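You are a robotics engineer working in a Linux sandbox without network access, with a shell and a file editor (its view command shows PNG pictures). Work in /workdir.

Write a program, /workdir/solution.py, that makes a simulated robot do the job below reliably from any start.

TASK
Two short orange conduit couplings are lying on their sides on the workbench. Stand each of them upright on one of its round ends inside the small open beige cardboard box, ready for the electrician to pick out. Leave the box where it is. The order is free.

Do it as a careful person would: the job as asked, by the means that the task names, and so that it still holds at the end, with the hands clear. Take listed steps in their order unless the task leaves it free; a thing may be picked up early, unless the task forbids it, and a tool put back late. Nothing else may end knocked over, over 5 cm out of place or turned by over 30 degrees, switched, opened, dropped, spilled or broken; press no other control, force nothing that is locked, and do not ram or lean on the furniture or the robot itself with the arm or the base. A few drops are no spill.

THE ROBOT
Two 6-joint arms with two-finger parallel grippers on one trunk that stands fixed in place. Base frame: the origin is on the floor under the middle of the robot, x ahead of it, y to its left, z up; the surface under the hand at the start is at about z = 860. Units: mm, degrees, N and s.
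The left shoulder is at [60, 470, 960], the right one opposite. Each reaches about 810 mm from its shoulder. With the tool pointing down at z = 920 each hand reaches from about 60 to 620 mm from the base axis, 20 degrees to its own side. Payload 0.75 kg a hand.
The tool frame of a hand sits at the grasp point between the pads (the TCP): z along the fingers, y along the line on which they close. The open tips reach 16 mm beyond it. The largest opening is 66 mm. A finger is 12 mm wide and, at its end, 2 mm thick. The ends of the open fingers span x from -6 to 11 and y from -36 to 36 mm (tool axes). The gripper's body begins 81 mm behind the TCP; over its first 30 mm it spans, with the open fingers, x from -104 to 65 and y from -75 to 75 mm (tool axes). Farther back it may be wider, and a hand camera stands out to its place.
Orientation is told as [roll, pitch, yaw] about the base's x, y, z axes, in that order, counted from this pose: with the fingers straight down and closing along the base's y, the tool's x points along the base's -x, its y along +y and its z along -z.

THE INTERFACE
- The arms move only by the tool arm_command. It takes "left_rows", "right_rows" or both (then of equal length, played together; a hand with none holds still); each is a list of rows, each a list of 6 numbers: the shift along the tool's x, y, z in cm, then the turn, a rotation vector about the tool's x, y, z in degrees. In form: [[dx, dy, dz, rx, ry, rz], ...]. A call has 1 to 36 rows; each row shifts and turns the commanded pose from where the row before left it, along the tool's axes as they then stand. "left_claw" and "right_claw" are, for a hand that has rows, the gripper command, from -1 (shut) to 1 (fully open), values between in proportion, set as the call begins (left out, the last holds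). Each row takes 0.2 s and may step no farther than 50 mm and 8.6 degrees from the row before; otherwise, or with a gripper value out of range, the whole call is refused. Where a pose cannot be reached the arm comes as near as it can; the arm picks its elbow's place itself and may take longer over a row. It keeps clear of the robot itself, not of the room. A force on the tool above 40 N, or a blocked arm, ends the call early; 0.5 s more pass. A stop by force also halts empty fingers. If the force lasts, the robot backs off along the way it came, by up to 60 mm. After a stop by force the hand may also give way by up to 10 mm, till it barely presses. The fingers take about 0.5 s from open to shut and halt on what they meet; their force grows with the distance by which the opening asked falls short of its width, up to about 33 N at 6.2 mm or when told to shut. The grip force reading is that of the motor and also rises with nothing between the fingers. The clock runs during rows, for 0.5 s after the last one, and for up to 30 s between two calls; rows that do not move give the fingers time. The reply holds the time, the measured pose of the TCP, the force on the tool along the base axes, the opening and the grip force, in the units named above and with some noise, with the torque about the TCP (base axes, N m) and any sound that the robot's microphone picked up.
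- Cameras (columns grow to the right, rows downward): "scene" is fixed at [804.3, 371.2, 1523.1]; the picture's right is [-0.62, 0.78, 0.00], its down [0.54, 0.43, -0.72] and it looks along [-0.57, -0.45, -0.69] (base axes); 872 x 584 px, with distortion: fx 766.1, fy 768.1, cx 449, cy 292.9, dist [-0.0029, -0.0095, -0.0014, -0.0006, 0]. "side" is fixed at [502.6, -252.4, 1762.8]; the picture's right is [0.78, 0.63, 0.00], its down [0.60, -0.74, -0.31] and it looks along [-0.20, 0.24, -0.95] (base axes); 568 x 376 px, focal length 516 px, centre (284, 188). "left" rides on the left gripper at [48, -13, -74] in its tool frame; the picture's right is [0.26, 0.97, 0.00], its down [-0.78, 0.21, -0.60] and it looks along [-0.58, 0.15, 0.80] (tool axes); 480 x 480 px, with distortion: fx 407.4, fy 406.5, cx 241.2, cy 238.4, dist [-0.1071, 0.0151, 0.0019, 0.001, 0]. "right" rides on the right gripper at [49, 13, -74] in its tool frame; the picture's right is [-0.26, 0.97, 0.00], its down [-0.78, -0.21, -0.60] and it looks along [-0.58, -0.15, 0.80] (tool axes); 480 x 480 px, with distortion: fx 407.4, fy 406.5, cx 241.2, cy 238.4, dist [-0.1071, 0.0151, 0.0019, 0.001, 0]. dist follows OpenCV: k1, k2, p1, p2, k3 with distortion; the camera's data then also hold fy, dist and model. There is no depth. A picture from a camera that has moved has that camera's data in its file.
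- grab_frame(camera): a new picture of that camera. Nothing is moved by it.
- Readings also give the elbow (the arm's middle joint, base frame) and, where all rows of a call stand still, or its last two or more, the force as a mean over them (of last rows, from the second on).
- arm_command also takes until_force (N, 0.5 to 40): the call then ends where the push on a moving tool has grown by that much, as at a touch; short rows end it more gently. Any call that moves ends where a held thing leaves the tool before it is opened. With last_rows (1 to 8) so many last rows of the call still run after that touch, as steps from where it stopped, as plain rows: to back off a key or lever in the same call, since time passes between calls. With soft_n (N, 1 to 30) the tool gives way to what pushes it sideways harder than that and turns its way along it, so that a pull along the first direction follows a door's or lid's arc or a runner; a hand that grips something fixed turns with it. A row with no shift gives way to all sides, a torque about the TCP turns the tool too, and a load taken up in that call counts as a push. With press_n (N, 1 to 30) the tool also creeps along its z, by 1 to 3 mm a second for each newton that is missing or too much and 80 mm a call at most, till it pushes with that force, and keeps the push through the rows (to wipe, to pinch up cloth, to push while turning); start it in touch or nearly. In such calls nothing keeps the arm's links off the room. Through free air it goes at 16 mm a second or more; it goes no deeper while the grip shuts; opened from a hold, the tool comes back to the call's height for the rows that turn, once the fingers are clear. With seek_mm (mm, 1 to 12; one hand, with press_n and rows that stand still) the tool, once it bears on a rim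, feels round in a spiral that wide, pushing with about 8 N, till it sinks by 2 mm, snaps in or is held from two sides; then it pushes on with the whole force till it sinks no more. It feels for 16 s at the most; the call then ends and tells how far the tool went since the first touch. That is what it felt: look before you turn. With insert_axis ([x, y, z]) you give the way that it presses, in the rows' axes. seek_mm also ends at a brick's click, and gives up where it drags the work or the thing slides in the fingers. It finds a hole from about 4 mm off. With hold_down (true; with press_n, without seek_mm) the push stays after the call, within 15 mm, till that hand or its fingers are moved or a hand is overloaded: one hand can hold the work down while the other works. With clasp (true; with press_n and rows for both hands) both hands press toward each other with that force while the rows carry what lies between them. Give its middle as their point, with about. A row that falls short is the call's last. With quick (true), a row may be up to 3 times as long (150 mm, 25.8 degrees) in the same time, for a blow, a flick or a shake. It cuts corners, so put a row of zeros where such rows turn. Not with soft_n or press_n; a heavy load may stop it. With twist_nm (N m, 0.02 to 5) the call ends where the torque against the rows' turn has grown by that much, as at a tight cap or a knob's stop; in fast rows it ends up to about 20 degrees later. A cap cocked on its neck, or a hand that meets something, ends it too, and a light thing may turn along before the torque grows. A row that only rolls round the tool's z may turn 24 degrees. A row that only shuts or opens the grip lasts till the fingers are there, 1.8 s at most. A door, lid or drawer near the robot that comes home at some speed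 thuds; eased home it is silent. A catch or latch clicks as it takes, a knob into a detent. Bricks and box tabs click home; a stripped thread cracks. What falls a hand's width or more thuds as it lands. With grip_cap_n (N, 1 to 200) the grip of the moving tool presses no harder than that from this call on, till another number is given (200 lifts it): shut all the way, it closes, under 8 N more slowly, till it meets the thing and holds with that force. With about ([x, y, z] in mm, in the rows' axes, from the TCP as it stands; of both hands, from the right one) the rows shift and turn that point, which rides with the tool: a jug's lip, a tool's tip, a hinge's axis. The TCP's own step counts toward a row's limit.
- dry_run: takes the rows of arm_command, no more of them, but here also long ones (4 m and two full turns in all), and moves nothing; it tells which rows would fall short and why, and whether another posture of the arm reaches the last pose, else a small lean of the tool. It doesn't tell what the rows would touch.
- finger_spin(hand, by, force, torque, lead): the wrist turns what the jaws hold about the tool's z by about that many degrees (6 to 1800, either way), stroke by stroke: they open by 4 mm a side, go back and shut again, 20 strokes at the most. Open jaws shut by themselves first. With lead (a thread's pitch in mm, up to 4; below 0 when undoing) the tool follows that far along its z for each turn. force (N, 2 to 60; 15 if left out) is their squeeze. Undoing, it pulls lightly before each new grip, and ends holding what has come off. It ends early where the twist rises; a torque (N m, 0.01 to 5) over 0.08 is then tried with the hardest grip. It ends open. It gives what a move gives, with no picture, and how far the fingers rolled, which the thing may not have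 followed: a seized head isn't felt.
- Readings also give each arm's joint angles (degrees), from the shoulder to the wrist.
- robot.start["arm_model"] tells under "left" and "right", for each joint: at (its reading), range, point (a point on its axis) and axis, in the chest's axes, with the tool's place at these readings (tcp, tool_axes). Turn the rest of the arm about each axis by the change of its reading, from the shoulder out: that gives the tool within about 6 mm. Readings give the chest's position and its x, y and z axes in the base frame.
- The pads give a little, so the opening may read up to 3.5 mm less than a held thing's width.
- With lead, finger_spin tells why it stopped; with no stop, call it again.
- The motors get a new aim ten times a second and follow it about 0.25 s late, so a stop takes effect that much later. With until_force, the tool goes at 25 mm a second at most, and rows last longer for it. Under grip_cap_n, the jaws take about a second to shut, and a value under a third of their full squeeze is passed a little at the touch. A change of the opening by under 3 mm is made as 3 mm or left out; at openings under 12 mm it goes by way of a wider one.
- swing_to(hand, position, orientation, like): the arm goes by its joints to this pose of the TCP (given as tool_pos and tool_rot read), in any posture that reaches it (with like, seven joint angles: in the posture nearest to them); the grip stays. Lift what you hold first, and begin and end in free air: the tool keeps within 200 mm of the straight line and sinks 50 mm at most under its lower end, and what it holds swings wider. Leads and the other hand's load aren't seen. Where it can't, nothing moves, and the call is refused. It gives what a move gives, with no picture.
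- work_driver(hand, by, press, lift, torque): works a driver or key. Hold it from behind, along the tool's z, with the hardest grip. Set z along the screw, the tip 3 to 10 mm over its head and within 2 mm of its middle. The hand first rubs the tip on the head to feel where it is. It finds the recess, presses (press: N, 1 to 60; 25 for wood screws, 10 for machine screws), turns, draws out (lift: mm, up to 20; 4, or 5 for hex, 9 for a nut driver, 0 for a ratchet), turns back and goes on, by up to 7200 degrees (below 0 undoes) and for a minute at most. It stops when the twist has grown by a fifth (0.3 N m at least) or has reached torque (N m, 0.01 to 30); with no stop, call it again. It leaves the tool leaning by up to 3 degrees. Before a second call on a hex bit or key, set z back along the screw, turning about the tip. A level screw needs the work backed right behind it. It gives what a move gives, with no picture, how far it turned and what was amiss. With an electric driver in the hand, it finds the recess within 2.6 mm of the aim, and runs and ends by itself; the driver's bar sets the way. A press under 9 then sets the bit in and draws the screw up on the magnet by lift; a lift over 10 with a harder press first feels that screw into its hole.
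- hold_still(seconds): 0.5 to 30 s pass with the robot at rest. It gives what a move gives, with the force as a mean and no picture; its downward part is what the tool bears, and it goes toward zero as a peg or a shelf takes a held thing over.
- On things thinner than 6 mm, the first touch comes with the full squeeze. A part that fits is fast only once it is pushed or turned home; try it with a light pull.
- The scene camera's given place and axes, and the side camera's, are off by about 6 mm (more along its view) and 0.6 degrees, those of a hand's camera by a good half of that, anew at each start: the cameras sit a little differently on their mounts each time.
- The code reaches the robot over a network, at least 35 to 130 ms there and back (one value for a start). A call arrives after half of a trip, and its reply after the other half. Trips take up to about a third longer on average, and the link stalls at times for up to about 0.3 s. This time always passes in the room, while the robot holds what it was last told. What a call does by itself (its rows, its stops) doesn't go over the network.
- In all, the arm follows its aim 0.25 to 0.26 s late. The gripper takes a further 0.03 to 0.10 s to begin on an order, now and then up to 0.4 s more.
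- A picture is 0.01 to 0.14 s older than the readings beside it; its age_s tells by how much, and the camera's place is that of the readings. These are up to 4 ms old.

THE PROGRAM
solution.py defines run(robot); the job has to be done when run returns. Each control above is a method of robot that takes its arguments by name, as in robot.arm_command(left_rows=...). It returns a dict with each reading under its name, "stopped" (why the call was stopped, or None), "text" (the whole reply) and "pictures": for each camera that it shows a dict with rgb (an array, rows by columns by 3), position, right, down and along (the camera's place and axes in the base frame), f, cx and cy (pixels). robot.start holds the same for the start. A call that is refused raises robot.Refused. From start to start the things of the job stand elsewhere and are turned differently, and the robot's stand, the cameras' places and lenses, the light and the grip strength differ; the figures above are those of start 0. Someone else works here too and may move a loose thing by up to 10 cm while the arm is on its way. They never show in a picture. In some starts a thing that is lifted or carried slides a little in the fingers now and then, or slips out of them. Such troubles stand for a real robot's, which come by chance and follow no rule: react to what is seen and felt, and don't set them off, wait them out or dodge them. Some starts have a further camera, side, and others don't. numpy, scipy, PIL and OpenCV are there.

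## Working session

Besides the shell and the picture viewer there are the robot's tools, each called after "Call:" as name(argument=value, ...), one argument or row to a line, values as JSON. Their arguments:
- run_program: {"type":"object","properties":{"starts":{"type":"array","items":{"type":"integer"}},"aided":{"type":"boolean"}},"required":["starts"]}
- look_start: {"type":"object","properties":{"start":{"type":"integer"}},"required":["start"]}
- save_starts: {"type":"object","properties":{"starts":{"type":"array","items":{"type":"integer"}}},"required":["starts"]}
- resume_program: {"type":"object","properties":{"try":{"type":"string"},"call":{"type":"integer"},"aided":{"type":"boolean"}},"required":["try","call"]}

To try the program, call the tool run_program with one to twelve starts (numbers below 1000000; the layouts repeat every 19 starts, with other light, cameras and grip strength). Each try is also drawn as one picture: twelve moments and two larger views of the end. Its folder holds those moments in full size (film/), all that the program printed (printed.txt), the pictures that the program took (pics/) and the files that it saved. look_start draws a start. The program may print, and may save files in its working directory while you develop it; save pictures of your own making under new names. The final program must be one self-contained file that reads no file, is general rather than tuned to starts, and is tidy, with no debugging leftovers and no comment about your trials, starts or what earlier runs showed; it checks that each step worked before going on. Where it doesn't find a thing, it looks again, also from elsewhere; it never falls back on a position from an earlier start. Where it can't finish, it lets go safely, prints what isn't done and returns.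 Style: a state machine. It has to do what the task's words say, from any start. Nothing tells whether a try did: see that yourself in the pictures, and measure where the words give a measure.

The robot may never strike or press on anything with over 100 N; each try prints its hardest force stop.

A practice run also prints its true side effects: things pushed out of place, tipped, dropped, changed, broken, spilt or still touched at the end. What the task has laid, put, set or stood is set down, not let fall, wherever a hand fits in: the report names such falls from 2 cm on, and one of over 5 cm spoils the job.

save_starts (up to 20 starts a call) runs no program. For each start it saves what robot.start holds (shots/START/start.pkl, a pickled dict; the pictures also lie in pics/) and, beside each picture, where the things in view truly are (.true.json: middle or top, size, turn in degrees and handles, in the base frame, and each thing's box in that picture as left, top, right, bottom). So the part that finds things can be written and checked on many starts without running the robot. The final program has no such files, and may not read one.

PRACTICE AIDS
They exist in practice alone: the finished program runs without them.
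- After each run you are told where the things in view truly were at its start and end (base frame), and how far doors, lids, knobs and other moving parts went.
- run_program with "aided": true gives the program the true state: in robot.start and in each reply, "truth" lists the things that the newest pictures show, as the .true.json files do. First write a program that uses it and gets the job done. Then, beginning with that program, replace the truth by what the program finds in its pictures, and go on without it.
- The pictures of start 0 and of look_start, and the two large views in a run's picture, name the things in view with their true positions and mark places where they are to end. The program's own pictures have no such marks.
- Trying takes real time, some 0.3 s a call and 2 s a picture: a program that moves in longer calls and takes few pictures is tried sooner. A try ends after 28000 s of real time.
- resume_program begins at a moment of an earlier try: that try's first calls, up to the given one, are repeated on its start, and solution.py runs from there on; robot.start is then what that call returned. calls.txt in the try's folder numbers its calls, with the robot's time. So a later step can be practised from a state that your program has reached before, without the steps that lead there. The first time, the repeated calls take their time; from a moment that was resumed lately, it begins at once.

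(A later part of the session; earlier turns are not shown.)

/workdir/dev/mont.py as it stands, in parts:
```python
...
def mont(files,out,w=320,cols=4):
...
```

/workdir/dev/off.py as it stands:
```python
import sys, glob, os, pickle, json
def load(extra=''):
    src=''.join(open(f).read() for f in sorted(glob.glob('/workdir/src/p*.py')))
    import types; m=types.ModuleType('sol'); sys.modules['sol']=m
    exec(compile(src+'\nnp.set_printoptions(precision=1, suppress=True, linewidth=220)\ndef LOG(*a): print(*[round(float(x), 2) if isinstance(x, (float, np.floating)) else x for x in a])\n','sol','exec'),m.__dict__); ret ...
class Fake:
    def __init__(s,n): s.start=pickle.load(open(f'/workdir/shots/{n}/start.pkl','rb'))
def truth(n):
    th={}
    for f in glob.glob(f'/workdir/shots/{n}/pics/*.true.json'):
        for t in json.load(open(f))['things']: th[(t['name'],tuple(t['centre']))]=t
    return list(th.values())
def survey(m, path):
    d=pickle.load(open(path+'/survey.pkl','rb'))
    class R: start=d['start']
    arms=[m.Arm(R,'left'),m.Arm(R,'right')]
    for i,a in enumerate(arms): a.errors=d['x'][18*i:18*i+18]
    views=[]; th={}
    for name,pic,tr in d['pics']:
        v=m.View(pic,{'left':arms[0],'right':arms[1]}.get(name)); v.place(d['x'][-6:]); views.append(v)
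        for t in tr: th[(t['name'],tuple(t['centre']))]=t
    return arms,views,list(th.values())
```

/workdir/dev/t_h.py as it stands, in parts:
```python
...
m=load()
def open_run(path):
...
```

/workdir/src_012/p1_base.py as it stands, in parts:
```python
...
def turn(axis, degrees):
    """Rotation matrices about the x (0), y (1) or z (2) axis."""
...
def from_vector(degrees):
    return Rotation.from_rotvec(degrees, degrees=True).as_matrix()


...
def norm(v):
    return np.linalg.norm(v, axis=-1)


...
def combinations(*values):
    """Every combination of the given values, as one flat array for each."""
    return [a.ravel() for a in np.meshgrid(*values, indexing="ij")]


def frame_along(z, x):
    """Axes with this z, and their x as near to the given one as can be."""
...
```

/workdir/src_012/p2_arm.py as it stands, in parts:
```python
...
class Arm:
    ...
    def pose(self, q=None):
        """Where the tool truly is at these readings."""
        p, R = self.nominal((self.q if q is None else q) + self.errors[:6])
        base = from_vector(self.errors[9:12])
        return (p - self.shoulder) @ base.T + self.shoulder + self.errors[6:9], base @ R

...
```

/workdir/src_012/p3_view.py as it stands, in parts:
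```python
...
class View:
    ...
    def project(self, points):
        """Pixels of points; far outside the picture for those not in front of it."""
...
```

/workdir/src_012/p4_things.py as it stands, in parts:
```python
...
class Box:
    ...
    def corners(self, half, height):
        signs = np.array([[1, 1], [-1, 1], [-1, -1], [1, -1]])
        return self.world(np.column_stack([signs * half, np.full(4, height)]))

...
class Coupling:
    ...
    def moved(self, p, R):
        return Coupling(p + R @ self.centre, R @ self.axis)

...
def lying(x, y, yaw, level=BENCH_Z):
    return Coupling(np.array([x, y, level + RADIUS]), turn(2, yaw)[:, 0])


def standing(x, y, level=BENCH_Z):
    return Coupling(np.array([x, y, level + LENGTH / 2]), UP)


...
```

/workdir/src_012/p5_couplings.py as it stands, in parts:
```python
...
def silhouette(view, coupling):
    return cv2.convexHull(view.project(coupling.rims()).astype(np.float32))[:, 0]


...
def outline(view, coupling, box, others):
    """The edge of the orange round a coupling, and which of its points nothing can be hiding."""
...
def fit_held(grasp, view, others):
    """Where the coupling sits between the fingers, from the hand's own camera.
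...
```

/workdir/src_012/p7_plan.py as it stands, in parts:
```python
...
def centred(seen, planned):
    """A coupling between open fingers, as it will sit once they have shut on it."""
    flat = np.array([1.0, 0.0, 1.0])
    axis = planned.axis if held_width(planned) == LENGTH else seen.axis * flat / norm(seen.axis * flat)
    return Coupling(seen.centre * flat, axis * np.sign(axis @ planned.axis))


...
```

```bash
cd /workdir && grep -v "settle \|  fit" runs/012_start229/log.txt | awk -F'[#\\]]' '$2>=128 && $2<=146' | cut -c1-200; echo; grep -v "settle \|  fit" runs/012_start502/log.txt | awk -F'[#\\]]' '($2>=86 && $2<=100) || ($2>=121 && $2<=132)' | cut -c1-200
```

```text
[242#132]     box (B(440.0 16.3 59.8) 0.77)
[242#132]     seen [ 61  15 100  84  79] [2 0 0 0 0]
[242#132]     seen [61 77 83 70 27] [0 0 0 0 0]
[242#132]     mouth C(516.2 100.9 882.5|0.00 0.00 1.00) 0.0 [33  0 90 97 98]
[242#132]     mouth C(430.5 30.5 886.5|0.00 0.00 1.00) 0.0 [73 97 90 78 73]
[242#132]   observe 5 B(440.0 16.3 59.8) C(516.2 100.9 882.5|0.00 0.00 1.00) C(430.5 30.5 886.5|0.00 0.00 1.00) 2
[242#132] STATE choose 
[242#132]   pick left 20 stand[516. 101.] tilt 20 op 46 cl [28 88 32 52] c 1.5 q [39. 36. 67.  1. 56. -2.]
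[242#132] STATE reach 
[250#135]     box (B(440.4 17.9 59.7) 0.34) (B(619.9 -513.9 87.6) 0.51)
[250#135] SETBACK things were moved
[250#135] STATE locate 
[259#142]     box (B(438.3 17.7 59.6) 0.75)
[259#142]     seen [68 93 83 96] [0 0 0 0]
[259#142]     seen [ 5  0 52 73] [0 0 1 3]
[259#142]     mouth C(516.8 100.5 882.5|0.00 0.00 1.00) 0.0 [31 98 85 95]
[259#142]     mouth C(429.9 30.8 886.5|0.00 0.00 1.00) 0.0 [ 0  0 98 97]
[259#142]   observe 4 B(438.3 17.7 59.6) C(516.8 100.5 882.5|0.00 0.00 1.00) C(429.9 30.8 886.5|0.00 0.00 1.00) 2
[259#142] STATE choose 
[259#142]   pick left 20 stand[517. 100.] tilt 20 op 46 cl [28 88 31 52] c 1.8 q [39. 37. 67.  2. 56. -2.]
[259#142] STATE reach 
[265#145]     box (B(440.4 18.1 59.0) 0.33) (B(619.6 -513.7 87.6) 0.51)
[265#145]   doubt False
[269#146] STATE take 

[158#86]     box (B(326.5 -160.5 130.0) 0.22) (B(844.5 -486.8 169.6) 0.25)
[158#86]     seen [ 96 100  77  66  73   0   0  11   0   0   0] [0 0 0 0 0 0 0 0 0 0 0]
[158#86]     seen [ 0  0  0 49  0  0  0  0 70 68 70] [ 0  0  0  0  0  0  0  0 23 19 22]
[158#86]     seen [ 0  0  0  4  0  0  0  0 62 58 62] [ 0  0  0  0  0  0  0  0 31 26 29]
[158#86]     seen [ 0  0  0  0  0  0  0  0 46 49 46] [0 0 0 0 0 0 0 0 4 6 4]
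[158#86]     mouth C(544.2 -38.5 882.5|0.00 0.00 1.00) -2.0 [ 2  7 -2 -7 11  0  0  0  0  0  0]
[158#86]     mouth C(884.7 -616.0 882.5|0.00 0.00 1.00) 0.0 [0 0 0 0 0 0 0 0 8 7 8]
[158#86]   observe 11 None C(550.9 -45.5 873.0|0.54 0.84 0.00) C(891.3 -612.1 873.0|1.00 0.07 0.00) 2
[158#86]     box (B(326.5 -160.5 130.0) 0.22) (B(844.5 -486.8 169.6) 0.25)
[158#86]     seen [ 96 100  77  66  73   0   0  11   0   0   0] [0 0 0 0 0 0 0 0 0 0 0]
[158#86]     seen [ 0  0  0 49  0  0  0  0 70 68 70] [ 0  0  0  0  0  0  0  0 23 19 22]
[158#86]     seen [ 0  0  0  4  0  0  0  0 62 58 62] [ 0  0  0  0  0  0  0  0 31 26 29]
[158#86]     seen [ 0  0  0  0  0  0  0  0 46 49 46] [0 0 0 0 0 0 0 0 4 6 4]
[158#86]     mouth C(544.2 -38.5 882.5|0.00 0.00 1.00) -2.0 [ 2  7 -2 -7 11  0  0  0  0  0  0]
[158#86]     mouth C(884.7 -616.0 882.5|0.00 0.00 1.00) 0.0 [0 0 0 0 0 0 0 0 8 7 8]
[158#86]   observe 11 None C(550.9 -45.5 873.0|0.54 0.84 0.00) C(891.3 -612.1 873.0|1.00 0.07 0.00) 2
[177#92]     box (B(326.6 -160.5 130.0) 0.28) (B(326.4 -160.4 130.2) 0.28)
[177#92]     seen [ 96 100  77  66  73   0   0  11   0   0   0   0   0   0] [0 0 0 0 0 0 0 0 0 0 0 0 0 0]
[177#92]     seen [ 0  0  0 49  0  0  0  0 70 68 70  0  0  0] [ 0  0  0  0  0  0  0  0 23 19 22  0  0  0]
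[177#92]     seen [ 0  0  0  4  0  0  0  0 62 58 62  0  0  0] [ 0  0  0  0  0  0  0  0 31 26 29  0  0  0]
[177#92]     seen [ 0  0  0  0  0  0  0  0 46 49 46  0  0  0] [0 0 0 0 0 0 0 0 4 6 4 0 0 0]
[177#92]     mouth C(544.2 -38.5 882.5|0.00 0.00 1.00) -2.0 [ 2  7 -2 -7 11  0  0  0  0  0  0  0  0  0]
[177#92]     mouth C(884.7 -616.0 882.5|0.00 0.00 1.00) 0.0 [0 0 0 0 0 0 0 0 8 7 8 0 0 0]
[177#92]   observe 14 None C(550.9 -45.5 873.0|0.54 0.84 0.00) C(891.3 -612.1 873.0|1.00 0.07 0.00) 2
[184#94]     box (B(326.5 -160.3 130.1) 0.3) (B(326.4 -160.3 129.9) 0.3)
[184#94]     seen [ 96 100  77  66  73   0   0  11   0   0   0   0   0   0   0] [0 0 0 0 0 0 0 0 0 0 0 0 0 0 0]
[184#94]     seen [ 0  0  0 49  0  0  0  0 70 68 70  0  0  0  0] [ 0  0  0  0  0  0  0  0 23 19 22  0  0  0  0]
[184#94]     seen [ 0  0  0  4  0  0  0  0 62 58 62  0  0  0  0] [ 0  0  0  0  0  0  0  0 31 26 29  0  0  0  0]
[184#94]     seen [ 0  0  0  0  0  0  0  0 46 49 46  0  0  0  0] [0 0 0 0 0 0 0 0 4 6 4 0 0 0 0]
[184#94]     mouth C(544.2 -38.5 882.5|0.00 0.00 1.00) -2.0 [ 2  7 -2 -7 11  0  0  0  0  0  0  0  0  0  0]
[184#94]     mouth C(884.7 -616.0 882.5|0.00 0.00 1.00) 0.0 [0 0 0 0 0 0 0 0 8 7 8 0 0 0 0]
[184#94]   observe 15 B(326.4 -160.3 129.9) C(550.9 -45.5 873.0|0.54 0.84 0.00) C(891.3 -612.1 873.0|1.00 0.07 0.00) 2
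[184#94] SETBACK things were moved
[184#94] STATE carry 
[184#95]     free C(2.6 0.0 8.9|0.00 1.00 0.00) False False
[184#95]   held 41.3 C(2.3 0.0 9.1|0.00 1.00 0.00) C(2.4 0.0 9.1|0.00 1.00 0.00) C(368.5 -197.0 982.1|-0.75 -0.58 -0.32) 
[184#95]   place right END lie[408. -92.] tilt 0 op 65 cl [ 6 20 41 98] c 2.9 q [48. 38. 68. -3. 74. 15.]
[197#96] STATE aim 
[197#97]     free C(2.4 0.0 8.9|0.00 1.00 0.00) False False
[197#97]   held 41.3 C(2.4 0.0 9.1|0.00 1.00 0.00) C(2.3 0.0 9.1|0.00 1.00 0.00) C(407.2 -91.4 914.8|-0.50 0.86 0.00) 
[197#98]     box (B(348.6 -146.5 123.6) 0.41) (B(630.7 -138.3 93.4) 0.36)
[197#98]     gone? [[0.9599999785423279, 0.0], [1.0, 0.0]]
[197#98]     gone? [[0.0, 0.0], [0.0, 0.0]]
[197#98] STATE set_down 
[238#121]    low [-0.4 -0.2  0.7]
[241#122]   gripped 25.7 C(-4.8 0.4 17.5|0.72 -0.00 -0.69)
[242#123] STATE carry 
[242#124]     free C(-4.7 -0.0 15.8|0.72 0.00 -0.70) False False
[242#124]   held 25.7 C(-4.8 0.0 17.5|0.72 -0.00 -0.69) C(-5.3 -0.0 17.2|0.72 0.00 -0.69) C(409.5 -90.1 916.9|-0.50 0.87 -0.01) 
[242#124]   place left -46 stand[408. -92.] tilt 46 op 46 cl [25 28 37 95] c 1.6 q [ 55.  40.  74.  26.  23. 149.]
[248#125] STATE aim 
[248#126]     free C(-3.6 0.0 18.4|0.63 -0.00 -0.78) False True
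[248#126]   held 25.7 C(-5.3 -0.0 17.2|0.72 0.00 -0.69) C(-3.5 0.0 18.2|0.63 -0.00 -0.78) C(409.2 -93.9 929.7|-0.05 0.12 0.99) 
[248#127]     box (B(327.7 -158.5 130.3) 0.5) (B(327.7 -158.5 130.3) 0.5)
[248#127]     gone? [[0.0, 0.0], [1.0, 0.0]]
[248#127] SETBACK a coupling slid in the fingers
[248#127] STATE carry 
[248#128]     free C(-3.9 0.0 18.3|0.64 -0.00 -0.77) False False
[248#128]   held 25.7 C(-3.5 0.0 18.2|0.63 -0.00 -0.78) C(-3.6 0.0 18.1|0.63 -0.00 -0.77) C(409.1 -93.8 929.7|-0.05 0.12 0.99) 
[248#128]   place left -39 stand[384. -56.] tilt 39 op 46 cl [25 46 37 99] c 1.6 q [  61.   33.   82.  -16.   26. -154.]
[261#130] STATE aim 
[261#131]     free C(-4.3 0.0 18.3|0.66 -0.00 -0.75) False False
[261#131]   held 25.7 C(-3.6 0.0 18.1|0.63 -0.00 -0.77) C(-3.7 0.0 18.1|0.63 -0.00 -0.77) C(383.7 -54.2 923.0|0.00 -0.01 1.00) 
[261#132]     box (B(328.0 -158.7 130.6) 0.63)
[261#132]     gone? [[0.0, 0.0], [1.0, 0.0]]
[261#132] STATE set_down 
```

```bash
cd /workdir && cat > dev/t_h6.py <<'E'
import sys; sys.path.insert(0,'/workdir/dev')
from t_h import *
m.LOG=lambda *a:None
def poly(im,v,c,col): cv2.polylines(im,[np.rint(m.silhouette(v,c)).astype(np.int32)],True,col,1)
def base(v):
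    im=v.rgb[...,::-1].copy()
    c,_=cv2.findContours(v.orange.astype(np.uint8),cv2.RETR_LIST,cv2.CHAIN_APPROX_NONE)
    cv2.drawContours(im,c,-1,(255,255,0),1); return im
ims=[]
arms,view,meta,w=open_run('runs/012_start424')
g=m.Coupling(np.array([-2.7,0,23.4]),np.array([.34,0,-.94])/np.hypot(.34,.94)); o=m.standing(307.5,29.3,864)
for n in (155,158,176,198):
    v=view(n); im=base(v); c=g.moved(*v.arm.pose(v.q)); poly(im,v,c,(0,255,0)); poly(im,v,o,(255,0,255))
    px,cl=m.outline(v,c,None,[o])
    for p,k in zip(px,cl): cv2.circle(im,tuple(map(int,p)),2,(255,255,255) if k else (255,0,0),-1)
    x,y=v.project(c.centre).astype(int); ims.append(im[max(y-150,0):y+150,max(x-150,0):x+150])
arms,view,meta,w=open_run('runs/012_start502')
print([(x['n'],x['camera']) for x in meta if 60<x['n']<100])
ns=[x['n'] for x in meta if x['n']<=86][-11:]
for n in (ns[0],ns[1],ns[2],ns[8]):
    v=view(n); im=base(v); b=m.Box(np.array([326.5,-160.5]),130.)
    cv2.polylines(im,[v.project(b.corners(m.BOX_INNER,50)).astype(np.int32)],True,(0,255,0),1)
    poly(im,v,m.lying(891.3,-612.1,4),(255,0,255)); ims.append(im)
mont(ims,'/workdir/pics/m.png',420,4)
E
python3 dev/t_h6.py; grep "  fit" runs/012_start502/log.txt | grep "891" | head -2
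```

```text
[(64, 'right'), (66, 'right'), (67, 'scene'), (69, 'right'), (71, 'right'), (73, 'right'), (75, 'right'), (77, 'right'), (79, 'right'), (82, 'right'), (84, 'right'), (86, 'right'), (88, 'right'), (90, 'right'), (92, 'right'), (94, 'right'), (95, 'right'), (97, 'right'), (98, 'scene')]
[158#86]   fit C(891.3 -612.1 873.0|1.00 0.07 0.00) 1.15 C(851.8 -589.5 909.3|0.94 0.23 0.24) 1.08
[158#86]   fit C(891.3 -612.1 873.0|1.00 0.07 0.00) 1.15 C(851.8 -589.5 909.3|0.94 0.23 0.24) 1.08
```

View /workdir/pics/m.png

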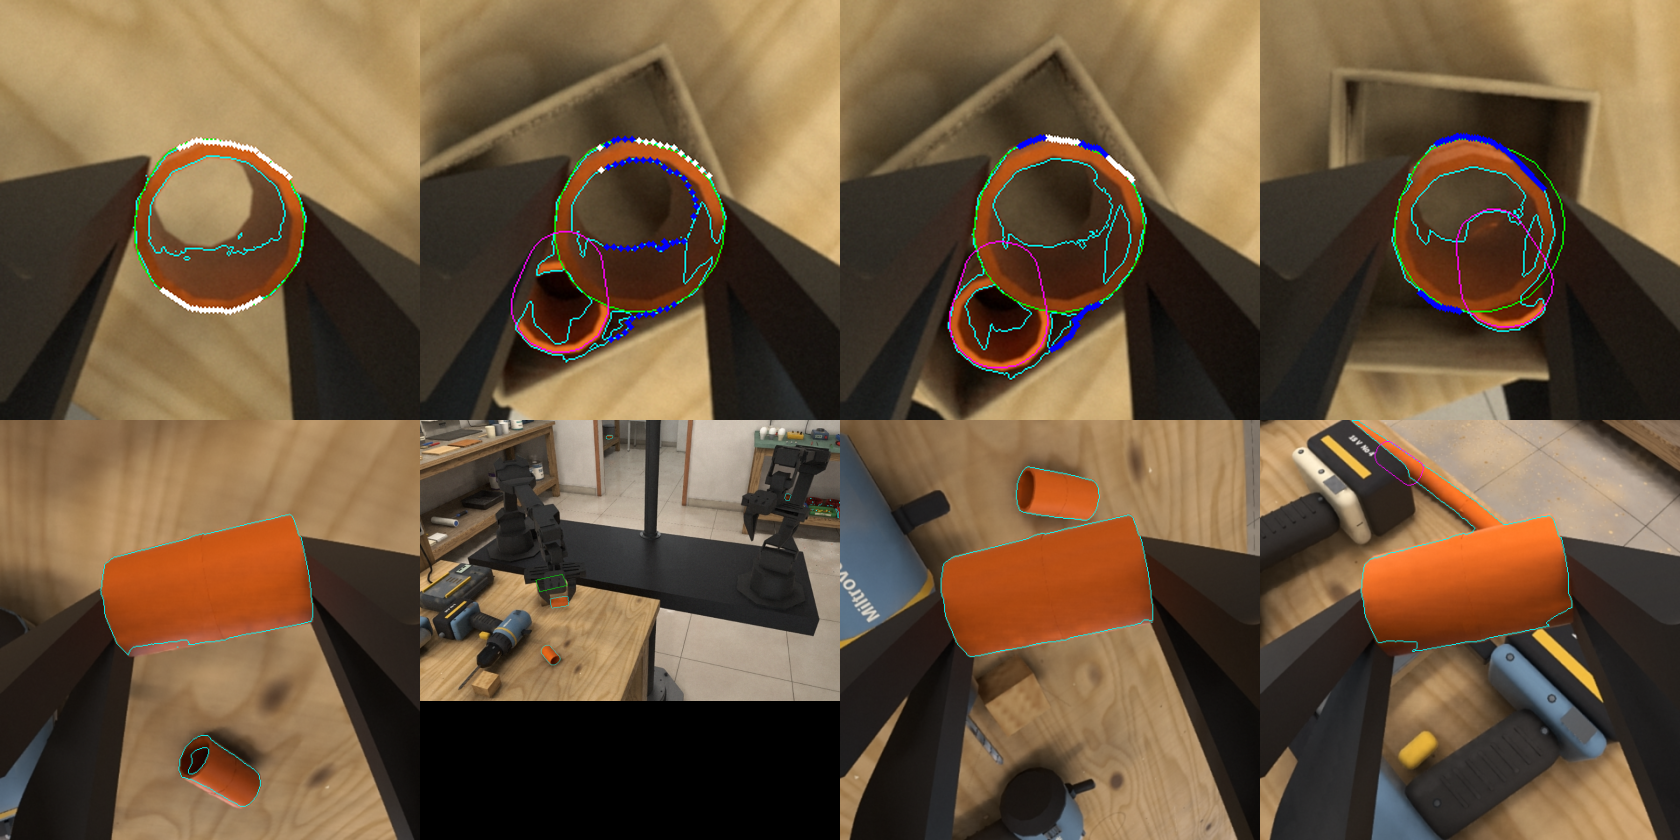

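```bash
cd /workdir && cat > dev/mk_held.py <<'E'
# collect in-hand views: (run, n, grasp before, logged after, others, over box, state)
import sys,re,pickle,glob; import numpy as np
out=[]
C=lambda s:[(np.array(list(map(float,a.split()))),np.array(list(map(float,b.split())))) for a,b in re.findall(r'C\((.*?)\|(.*?)\)',s)]
for path in sorted(glob.glob('/workdir/runs/01[0-9]_start*')):
    rest=[]; state=''; first=None; boxed=False; pick=0
    for l in open(path+'/log.txt'):
        if not l.startswith('['): continue
        n=int(re.search(r'#(\d+)',l).group(1))
        if '  observe' in l: rest=C(l)
        if 'STATE' in l: state=l.split()[2]
        if '  gripped' in l: first=None; boxed=False; pick+=1
        if '  place' in l: boxed=' box[' in l
        if '  held' in l:
            b,a,wd=C(l)[:3]
            if first is None:
                first=a; rest=sorted(rest,key=lambda c:np.linalg.norm((c[0]-wd[0])[:2]))[1:]
            out.append(dict(path=path,n=n,before=b,after=a,first=first,others=rest,boxed=boxed,state=state,pick=pick))
pickle.dump(out,open('/workdir/dev/held.pkl','wb')); print(len(out),sum(o['boxed'] for o in out))
E
python3 dev/mk_held.py
cat > dev/t_held.py <<'E'
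import sys,time; sys.path.insert(0,'/workdir/dev')
from t_h import *
m.LOG=lambda *a:None
def CC(c): return m.Coupling(c[0],c[1]/np.linalg.norm(c[1]))
def cases(sel=lambda o:True):
    last=None
    for o in pickle.load(open('/workdir/dev/held.pkl','rb')):
        if not sel(o): continue
        if last!=o['path']: arms,view,meta,w=open_run(o['path']); last=o['path']
        yield o,view(o['n']),CC(o['first']),[CC(c) for c in o['others']]
def diff(a,b): return (a.centre-b.centre)[[0,2]], np.degrees(np.cross(b.axis,a.axis)[1])
def tag(o): return '%s#%d %s%s'%(o['path'].split('/')[-1].replace('_start','s'),o['n'],o['state'],' BOX' if o['boxed'] else '')
E
cat > /tmp/e1.py <<'E'
import sys; sys.path.insert(0,'/workdir/dev')
from t_held import *
for o,v,g,others in cases():
    d,a=diff(CC(o['after']),g)
    if np.linalg.norm(d)>2.5 or abs(a)>3: print(tag(o),'lean %.0f'%np.degrees(np.arctan2(-g.axis[0],-g.axis[2])),d,round(a,1))
E
python3 /tmp/e1.py
```

```text
Traceback (most recent call last):
  File "/workdir/dev/mk_held.py", line 15, in <module>
    b,a,wd=C(l)[:3]
    ^^^^^^
ValueError: not enough values to unpack (expected 3, got 2)
Traceback (most recent call last):
  File "/tmp/e1.py", line 3, in <module>
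    for o,v,g,others in cases():
                        ~~~~~^^
  File "/workdir/dev/t_held.py", line 7, in cases
    for o in pickle.load(open('/workdir/dev/held.pkl','rb')):
                         ~~~~^^^^^^^^^^^^^^^^^^^^^^^^^^^^^^
FileNotFoundError: [Errno 2] No such file or directory: '/workdir/dev/held.pkl'
```

```bash
cd /workdir && grep -h "  held" runs/010_start0/log.txt | head -2 | cut -c1-150; sed -i 's/b,a,wd=C(l)\[:3\]/cs=C(l); b,a,wd=cs[:3] if len(cs)>2 else (cs[0],cs[0],cs[1])/' dev/mk_held.py; python3 dev/mk_held.py; python3 /tmp/e1.py
```

```text
[122#55]   held 25.7 C(-0.9 0.0 10.1|0.98 0.00 -0.21) C(-0.8 -0.0 9.1|0.98 0.00 -0.21) 0.1 c[423, -236, 873] y-9.0 t0 s[502, -5, 885] y-106.0 t0 c[468
[125#57]   held 25.7 C(-0.9 0.0 10.1|0.98 0.00 -0.21) C(-1.1 0.0 9.6|0.98 0.00 -0.20) 0.06 c[423, -236, 873] y-9.0 t0 s[502, -5, 885] y-106.0 t0 c[432
320 84
010s11#55 carry BOX lean -41 [-3.5 -1.2] 3.7
010s11#58 aim lean -41 [-3.5 -1.2] 3.7
010s11#121 carry lean 56 [ 0.5 -0.5] -5.7
010s11#123 aim lean 56 [ 0.5 -0.5] -5.7
010s12#64 aim lean -51 [-3.7  1.7] -0.4
010s13#61 aim lean -51 [-1.4  3. ] 8.9
010s13#166 carry BOX lean -0 [ 3.1 -4.6] -1.7
010s13#168 aim BOX lean -0 [ 3.1 -4.6] -1.7
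010s6#109 aim lean -41 [-0.8 -3.5] 0.0
010s6#142 aim BOX lean 12 [-3.2 -3.7] 0.6
010s8#203 carry BOX lean 0 [ 3.2 -3.7] -2.3
010s8#205 aim BOX lean 0 [ 3.2 -3.7] -2.3
011s130#53 aim BOX lean -39 [-1.7 -1.1] -7.7
011s130#55 carry BOX lean -39 [-1.7 -1.1] -7.7
011s130#57 aim lean -39 [-1.5 -0.8] -7.3
012s229#113 aim lean -41 [-1.3 -0.8] -5.3
012s268#93 aim BOX lean 46 [3.2 1.2] 0.0
012s424#158 aim BOX lean -20 [ 3.8 -9.7] 0.0
012s424#160 carry BOX lean -20 [  6.7 -18. ] 0.0
012s424#168 aim BOX lean -20 [  5.2 -13.4] 0.0
012s424#170 carry BOX lean -20 [  1.9 -15.2] 12.9
012s424#176 aim BOX lean -20 [  7.2 -19.1] 0.0
012s424#178 carry BOX lean -20 [  7.2 -19.1] 0.0
012s424#186 aim BOX lean -20 [ 0.6 -9.5] 11.8
012s424#188 carry BOX lean -20 [ 0.1 -9.8] 11.8
012s424#190 aim BOX lean -20 [ 2.2 -8.6] 4.7
012s424#192 carry BOX lean -20 [ 2.2 -8.6] 4.2
012s424#194 aim lean -20 [-3.5  6.1] 4.2
012s424#196 carry lean -20 [-3.5  6. ] 3.6
012s424#198 aim BOX lean -20 [-2.8  6.3] 4.2
012s502#126 aim lean -46 [1.8 1. ] 7.3
012s502#128 carry lean -46 [1.7 0.9] 6.9
012s502#131 aim lean -46 [1.6 0.9] 6.9
012s619#140 aim BOX lean 31 [2.9 1.2] 0.0
```

```bash
cd /workdir && cat > /tmp/e2.py <<'E'
import sys; sys.path.insert(0,'/workdir/dev')
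from t_held import *
norm=m.norm
def contrast(view,c):
    poly=m.silhouette(view,c); edges=np.roll(poly,-1,0)-poly
    L=norm(edges); s=np.cumsum(L); t=np.linspace(0,s[-1],80,endpoint=False); k=np.searchsorted(s,t,side='right')
    pts=poly[k]+edges[k]*((t-s[k]+L[k])/L[k])[:,None]; nrm=edges[k][:,::-1]*[1,-1]/L[k][:,None]
    red=view.log[...,0]-view.log[...,1]
    a,b=(cv2.remap(red,(pts+d*nrm)[None].astype(np.float32),None,cv2.INTER_LINEAR)[0] for d in (-5,3))
    r=a-b
    return (r/np.hypot(r,0.15)).mean()
S=[]
for o,v,g,others in cases():
    P=v.arm.pose(v.q); a=CC(o['after']); d,t=diff(a,g)
    s0,s1=contrast(v,g.moved(*P)),contrast(v,a.moved(*P)); S.append((s1,o['boxed'],tag(o)))
    if np.linalg.norm(d)>2.5 or abs(t)>3: print(tag(o),d,round(t,1),'%.2f %.2f'%(s0,s1))
for b in (0,1): print(np.percentile([s[0] for s in S if s[1]==b and '424' not in s[2]],[0,5,25,50,90])*100)
print([(round(s[0],2),s[2]) for s in sorted(S) if '424' not in s[2]][:14])
E
python3 /tmp/e2.py
```

```text
010s11#55 carry BOX [-3.5 -1.2] 3.7 0.15 0.88
010s11#58 aim [-3.5 -1.2] 3.7 0.13 0.87
010s11#121 carry [ 0.5 -0.5] -5.7 0.84 0.83
010s11#123 aim [ 0.5 -0.5] -5.7 0.79 0.77
010s12#64 aim [-3.7  1.7] -0.4 0.21 0.64
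010s13#61 aim [-1.4  3. ] 8.9 0.33 0.46
010s13#166 carry BOX [ 3.1 -4.6] -1.7 0.75 0.83
010s13#168 aim BOX [ 3.1 -4.6] -1.7 0.75 0.83
010s6#109 aim [-0.8 -3.5] 0.0 0.06 0.81
010s6#142 aim BOX [-3.2 -3.7] 0.6 0.54 0.83
010s8#203 carry BOX [ 3.2 -3.7] -2.3 0.80 0.92
010s8#205 aim BOX [ 3.2 -3.7] -2.3 0.79 0.91
011s130#53 aim BOX [-1.7 -1.1] -7.7 0.48 0.70
011s130#55 carry BOX [-1.7 -1.1] -7.7 0.46 0.69
011s130#57 aim [-1.5 -0.8] -7.3 0.45 0.66
012s229#113 aim [-1.3 -0.8] -5.3 0.50 0.68
012s268#93 aim BOX [3.2 1.2] 0.0 0.43 0.82
012s424#158 aim BOX [ 3.8 -9.7] 0.0 0.62 0.48
012s424#160 carry BOX [  6.7 -18. ] 0.0 0.62 0.37
012s424#168 aim BOX [  5.2 -13.4] 0.0 0.62 0.43
012s424#170 carry BOX [  1.9 -15.2] 12.9 0.61 0.34
012s424#176 aim BOX [  7.2 -19.1] 0.0 0.61 0.38
012s424#178 carry BOX [  7.2 -19.1] 0.0 0.60 0.37
012s424#186 aim BOX [ 0.6 -9.5] 11.8 0.63 0.37
012s424#188 carry BOX [ 0.1 -9.8] 11.8 0.64 0.38
012s424#190 aim BOX [ 2.2 -8.6] 4.7 0.44 0.60
012s424#192 carry BOX [ 2.2 -8.6] 4.2 0.44 0.58
012s424#194 aim [-3.5  6.1] 4.2 0.75 0.82
012s424#196 carry [-3.5  6. ] 3.6 0.76 0.84
012s424#198 aim BOX [-2.8  6.3] 4.2 0.57 0.53
012s502#126 aim [1.8 1. ] 7.3 0.63 0.44
012s502#128 carry [1.7 0.9] 6.9 0.62 0.44
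012s502#131 aim [1.6 0.9] 6.9 0.61 0.41
012s619#140 aim BOX [2.9 1.2] 0.0 0.35 0.66
[-0.2 38.3 64.  77.3 88.9]
[14.9 51.8 69.  77.1 87.6]
[(np.float32(-0.0), '010s3#85 aim'), (np.float32(0.1), '010s3#83 carry'), (np.float32(0.14), '010s6#107 carry'), (np.float32(0.15), '010s11#53 aim BOX'), (np.float32(0.16), '010s12#132 aim'), (np.float32(0.19), '010s11#51 carry'), (np.float32(0.25), '010s12#62 carry'), (np.float32(0.26), '010s13#59 carry'), (np.float32(0.29), '010s0#152 aim'), (np.float32(0.29), '010s12#130 carry'), (np.float32(0.34), '010s6#140 carry'), (np.float32(0.34), '010s6#53 aim BOX'), (np.float32(0.36), '010s2#64 aim'), (np.float32(0.38), '010s2#62 carry')]
```

```bash
cd /workdir && cat > /tmp/e3.py <<'E'
import sys; sys.path.insert(0,'/workdir/dev')
from t_held import *
from scipy.optimize import minimize
norm=m.norm
def contrast(view,red,c,band):
    poly=m.silhouette(view,c); edges=np.roll(poly,-1,0)-poly
    L=norm(edges); s=np.cumsum(L); t=np.linspace(0,s[-1],80,endpoint=False); k=np.searchsorted(s,t,side='right')
    pts=poly[k]+edges[k]*((t-s[k]+L[k])/L[k])[:,None]; nrm=edges[k][:,::-1]*[1,-1]/L[k][:,None]
    a,b=cv2.remap(red,(pts+np.array([-band-1.3,band-1.3])[:,None,None]*nrm).astype(np.float32),None,cv2.INTER_LINEAR)
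    r=a-b
    return (r/np.hypot(r,0.2)).mean()
def fit(grasp,view,W=0.015,bands=(10,3.5)):
    p,R=view.arm.pose(view.q)
    sight=(grasp.centre-view.arm.mount[0])*[1,0,1]
    axes=m.frame_along(sight/norm(sight),[1.,0,0])
    red0=view.log[...,0]-view.log[...,1]
    spread=np.array([5,1.5,4,2,7,2.])
    make=lambda x: m.Coupling(grasp.centre+axes@x[:3],m.from_vector(x[3:])@grasp.axis)
    starts=np.column_stack(m.combinations(np.arange(-10,11,2.5),[0],[-5,0,5],[0],[-14,-7,0,7,14],[0]))/spread
    for band in bands:
        red=cv2.GaussianBlur(red0,(0,0),band/3)
        cost=lambda u: W*np.log1p(u**2).sum()-contrast(view,red,make(u*spread).moved(p,R),band)
        u=min(starts,key=cost)
        r=minimize(cost,u,method='Nelder-Mead',options=dict(initial_simplex=u+np.vstack([np.zeros(6),0.4*np.eye(6)]),xatol=.03,fatol=2e-3))
        starts=[r.x,np.zeros(6)]
    return m.centred(make(r.x*spread),grasp),-r.fun
if __name__=='__main__':
  rng=np.random.default_rng(0); half=int(sys.argv[1]); rows=[]
  for o,v,g,others in cases(lambda o:sum(map(ord,o['path']))%2==half):
    P=v.arm.pose(v.q); t0=time.time(); new,s=fit(g,v); dt=time.time()-t0
    old=m.fit_held(g,v,others)
    end=abs(g.axis[1])>.7
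    # perturbed start: a turn about the grip point and a shift
    Rr=m.turn(1,0 if end else rng.uniform(-12,12)); sh=rng.uniform(-4,4,3)*[1,0,1]
    gp=m.Coupling(m.GRIP_POINT+Rr@(new.centre-m.GRIP_POINT)+sh,Rr@new.axis)
    newp,sp=fit(gp,v); oldp=m.fit_held(gp,v,others)
    th=[t for t in v.truth or [] if 'coupl' in t['name']]
    t=min(th,key=lambda t:norm(t['centre']-new.moved(*P).centre)) if th else None
    rows.append(dict(tag=tag(o),path=o['path'],s=s,dt=dt,P=P,truth=t,boxed=o['boxed'],**{k:(c.centre,c.axis) for k,c in dict(g=g,new=new,old=old,newp=newp,oldp=oldp,gp=gp).items()}))
  pickle.dump(rows,open('/tmp/rows%d.pkl'%half,'wb'))
E
cat > /tmp/e4.py <<'E'
import pickle,numpy as np
np.set_printoptions(precision=1,suppress=True,linewidth=200)
rows=pickle.load(open('/tmp/rows0.pkl','rb'))+pickle.load(open('/tmp/rows1.pkl','rb'))
n=np.linalg.norm; pc=lambda a:np.percentile(a,[50,90,98,100])
print(len(rows),'time',np.mean([r['dt'] for r in rows]),'score',np.percentile([r['s']*100 for r in rows],[0,2,10,50]))
for a,b in (('newp','new'),('oldp','old'),('new','old'),('gp','new')):
    print(a,b,'mm',pc([n(r[a][0]-r[b][0]) for r in rows]),'deg',pc([np.degrees(n(np.cross(r[a][1],r[b][1]))) for r in rows]))
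for k in ('g','old','new','oldp','newp'):
    dz=[];dt=[]
    for r in rows:
        t=r['truth']
        if t:
            p,R=r['P']; c=p+R@r[k][0]; a=R@r[k][1]
            if n(c-t['centre'])>30: continue
            dz.append(c[2]-t['centre'][2])
            if abs(r[k][1][1])<.7: dt.append(np.degrees(np.arcsin(min(1,abs(a[2]))))-t['tilt'])
    print(k,len(dz),'dz mean %.1f'%np.mean(dz),pc(np.abs(dz)),'tilt',pc(np.abs(dt)))
for r in rows:
    d=n(r['new'][0]-r['g'][0]); a=np.degrees(n(np.cross(r['new'][1],r['g'][1])))
    if ('012' in r['tag'] or '011s' in r['tag']) and (d>3.5 or a>4.5): print(r['tag'],(r['new'][0]-r['g'][0])[[0,2]],round(a,1),round(r['s'],2),end=' | ')
E
time (OMP_NUM_THREADS=1 python3 /tmp/e3.py 0 & OMP_NUM_THREADS=1 python3 /tmp/e3.py 1; wait); python3 /tmp/e4.py
```

```text
320 time 0.0950874462723732 score [62.3 63.9 71.9 82.9]
newp new mm [ 0.4  3.2  5.8 10.8] deg [ 0.7  7.2 15.1 29.6]
oldp old mm [ 2.9  6.6  8.3 12.8] deg [ 2.1  7.6 14.3 25.9]
new old mm [ 2.3  5.3  7.7 12.9] deg [ 1.2  3.9  8.  14.8]
gp new mm [3.1 4.8 5.6 7.5] deg [ 4.8 10.2 11.5 11.6]
g 208 dz mean -0.7 [0.8 2.5 3.6 5.1] tilt [ 0.4  3.9 58.4 59.6]
old 208 dz mean -0.6 [0.7 2.1 2.8 7.9] tilt [ 0.5  3.  58.5 59.6]
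new 208 dz mean 1.1 [0.9 4.  5.2 6.3] tilt [ 1.8  6.9 58.4 59.8]
oldp 208 dz mean 1.0 [1.9 4.4 6.4 8.5] tilt [ 2.9 11.6 53.9 57.7]
newp 208 dz mean 1.6 [1.5 4.4 5.7 7.4] tilt [ 3.4 12.1 57.8 59.9]
011s1003#81 carry [ 1.8 -3.1] 1.1 0.84 | 011s1003#83 aim [ 2.  -2.9] 1.4 0.74 | 011s1003#119 aim BOX [ 2.3 -2.8] 3.1 0.71 | 011s129#56 carry [ 2.4 -1.8] 13.4 0.83 | 011s130#53 aim BOX [ 1.5 -6.7] 5.0 0.7 | 011s130#55 carry BOX [ 1.2 -6.1] 5.3 0.7 | 011s130#57 aim [ 3.1 -0.5] 6.6 0.72 | 011s130#122 aim [0.3 0.9] 5.9 0.86 | 011s130#150 aim BOX [ 2.6 -4.3] 2.7 0.85 | 011s132#92 aim [ 2.4 -3.8] 1.1 0.72 | 011s132#120 aim BOX [ 2.6 -3.7] 0.6 0.7 | 011s20015#69 carry [ 1.4 -3.5] 0.0 0.9 | 011s20015#71 aim [ 1.5 -3.2] 0.0 0.91 | 011s20015#169 carry [ 1.6 -3.1] 0.2 0.86 | 011s20015#171 aim [ 2.4 -4.1] 1.2 0.8 | 011s20015#198 carry [ 2.8 -4.8] 1.9 0.81 | 011s20015#200 aim BOX [-0.7  1.3] 5.4 0.78 | 012s229#56 carry [ 1.7 -3.7] 0.5 0.79 | 012s229#86 carry [ 3.5 -5.1] 4.7 0.8 | 012s229#88 aim BOX [ 2.9 -3.8] 3.8 0.82 | 012s229#111 carry [-0.  -3.6] 5.4 0.76 | 012s229#113 aim [ 1.7 -6.1] 3.9 0.75 | 012s229#154 carry [ 3.4 -4.5] 6.5 0.83 | 012s463#122 aim BOX [ 2.7 -4.9] 1.7 0.81 | 012s502#124 carry [ 2.  -4.6] 0.7 0.86 | 012s502#126 aim [ 2.6 -5.1] 2.2 0.75 | 012s502#128 carry [ 2.6 -4.9] 2.2 0.76 | 012s502#131 aim [ 2.4 -4.9] 1.9 0.73 | 012s502#165 aim BOX [ 3.2 -5.4] 2.6 0.85 | 012s502#223 carry [ 2.3 -4.1] 1.1 0.83 | 011s1008#51 carry [ 2.1 -4.2] 0.0 0.8 | 011s1008#53 aim [ 2.1 -3.7] 0.0 0.85 | 011s1008#82 aim BOX [ 2.6 -4.1] 0.1 0.84 | 011s1008#108 aim [ 1.7 -4. ] 1.6 0.83 | 011s128#87 carry [ 2.1 -3.1] 1.5 0.82 | 011s128#89 aim BOX [ 3.5 -4.6] 5.1 0.82 | 011s128#116 aim [ 0.4 -0.7] 4.6 0.87 | 011s131#118 aim BOX [ 2.9 -4.2] 3.4 0.85 | 011s131#144 carry [ 1.6 -3.4] 1.3 0.79 | 011s131#146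 aim [ 2.4 -4.8] 2.5 0.75 | 011s31111#187 carry [ 1.9 -3.3] 1.0 0.84 | 011s31111#189 aim BOX [ 3.9 -7. ] 0.5 0.66 | 012s268#149 carry [ 2.3 -3.4] 5.8 0.8 | 012s307#87 carry [ 3.2 -7. ] 2.1 0.81 | 012s307#89 aim [ 3.  -6.7] 2.1 0.72 | 012s385#82 aim BOX [ 2.6 -2.9] 1.4 0.83 | 012s385#109 aim [ 2.6 -3.8] 1.3 0.78 | 012s385#132 carry [ 2.7 -4. ] 4.1 0.88 | 012s424#122 carry [ 1.4 -3.8] 0.3 0.83 | 012s424#158 aim BOX [ 2.2 -3.9] 0.0 0.64 | 012s424#160 carry BOX [ 2.1 -4.6] 0.5 0.65 | 012s424#168 aim BOX [ 2.2 -3.9] 0.4 0.64 | 012s424#170 carry BOX [ 2.4 -4. ] 0.1 0.64 | 012s424#176 aim BOX [ 2.8 -5.7] 0.5 0.65 | 012s424#178 carry BOX [ 2.5 -5.2] 0.3 0.66 | 012s541#90 aim [-0.8 -1.1] 4.7 0.82 | 012s541#121 carry [ 3.1 -5.6] 3.4 0.85 | 012s619#140 aim BOX [2.  3.8] 2.2 0.72 | 
real	1m2.460s
user	1m39.515s
sys	0m0.840s
```

```bash
cd /workdir && sed -i 's/\[-band-1.3,band-1.3\]/[-band-OFF,band-OFF]/; s/^norm=m.norm/norm=m.norm; OFF=float(sys.argv[2]); WW=float(sys.argv[3])/; s/W=0.015,bands=(10,3.5)/W=WW,bands=(10,4,2)/' /tmp/e3.py && sed -i '/^for r in rows:$/,$d' /tmp/e4.py && for a in "1.3 0.03" "0.6 0.03" "0.6 0.06"; do echo "== $a"; (OMP_NUM_THREADS=1 python3 /tmp/e3.py 0 $a & OMP_NUM_THREADS=1 python3 /tmp/e3.py 1 $a; wait); python3 /tmp/e4.py | grep "^new\|time"; done
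```

```text
== 1.3 0.03
320 time 0.12299784123897553 score [49.3 56.1 62.3 75. ]
newp new mm [ 0.3  2.8  6.9 11.3] deg [ 0.7  5.4 12.7 29.2]
new old mm [ 2.   4.4  7.2 13.8] deg [ 1.1  3.2  6.9 12.3]
new 208 dz mean 0.9 [0.9 3.5 4.6 5.9] tilt [ 1.6  4.9 58.  59.8]
newp 208 dz mean 1.3 [1.1 4.  4.9 7.4] tilt [ 2.8  9.6 58.3 60. ]
== 0.6 0.03
320 time 0.12258693277835846 score [50.4 57.2 63.9 75.6]
newp new mm [ 0.4  2.8  6.  11.4] deg [ 0.6  6.4 12.  28.7]
new old mm [ 1.7  4.   6.5 14.5] deg [ 1.   3.4  6.5 12.4]
new 208 dz mean 0.7 [0.7 3.  4.  5.2] tilt [ 1.5  4.8 58.7 59.9]
newp 208 dz mean 1.0 [0.9 3.5 4.6 7.5] tilt [ 2.9  9.3 58.6 59.8]
== 0.6 0.06
320 time 0.0998402215540409 score [47.5 55.3 61.5 74. ]
newp new mm [0.5 2.7 4.1 6.3] deg [ 0.7  5.5  9.  12.7]
new old mm [ 1.3  3.3  9.2 16.5] deg [ 0.8  2.7  6.8 12.4]
new 208 dz mean 0.4 [0.6 2.5 3.6 4.8] tilt [ 1.4  4.4 58.3 59.6]
newp 208 dz mean 0.8 [0.9 3.1 4.1 6.2] tilt [ 2.8  9.  57.5 59.8]
```

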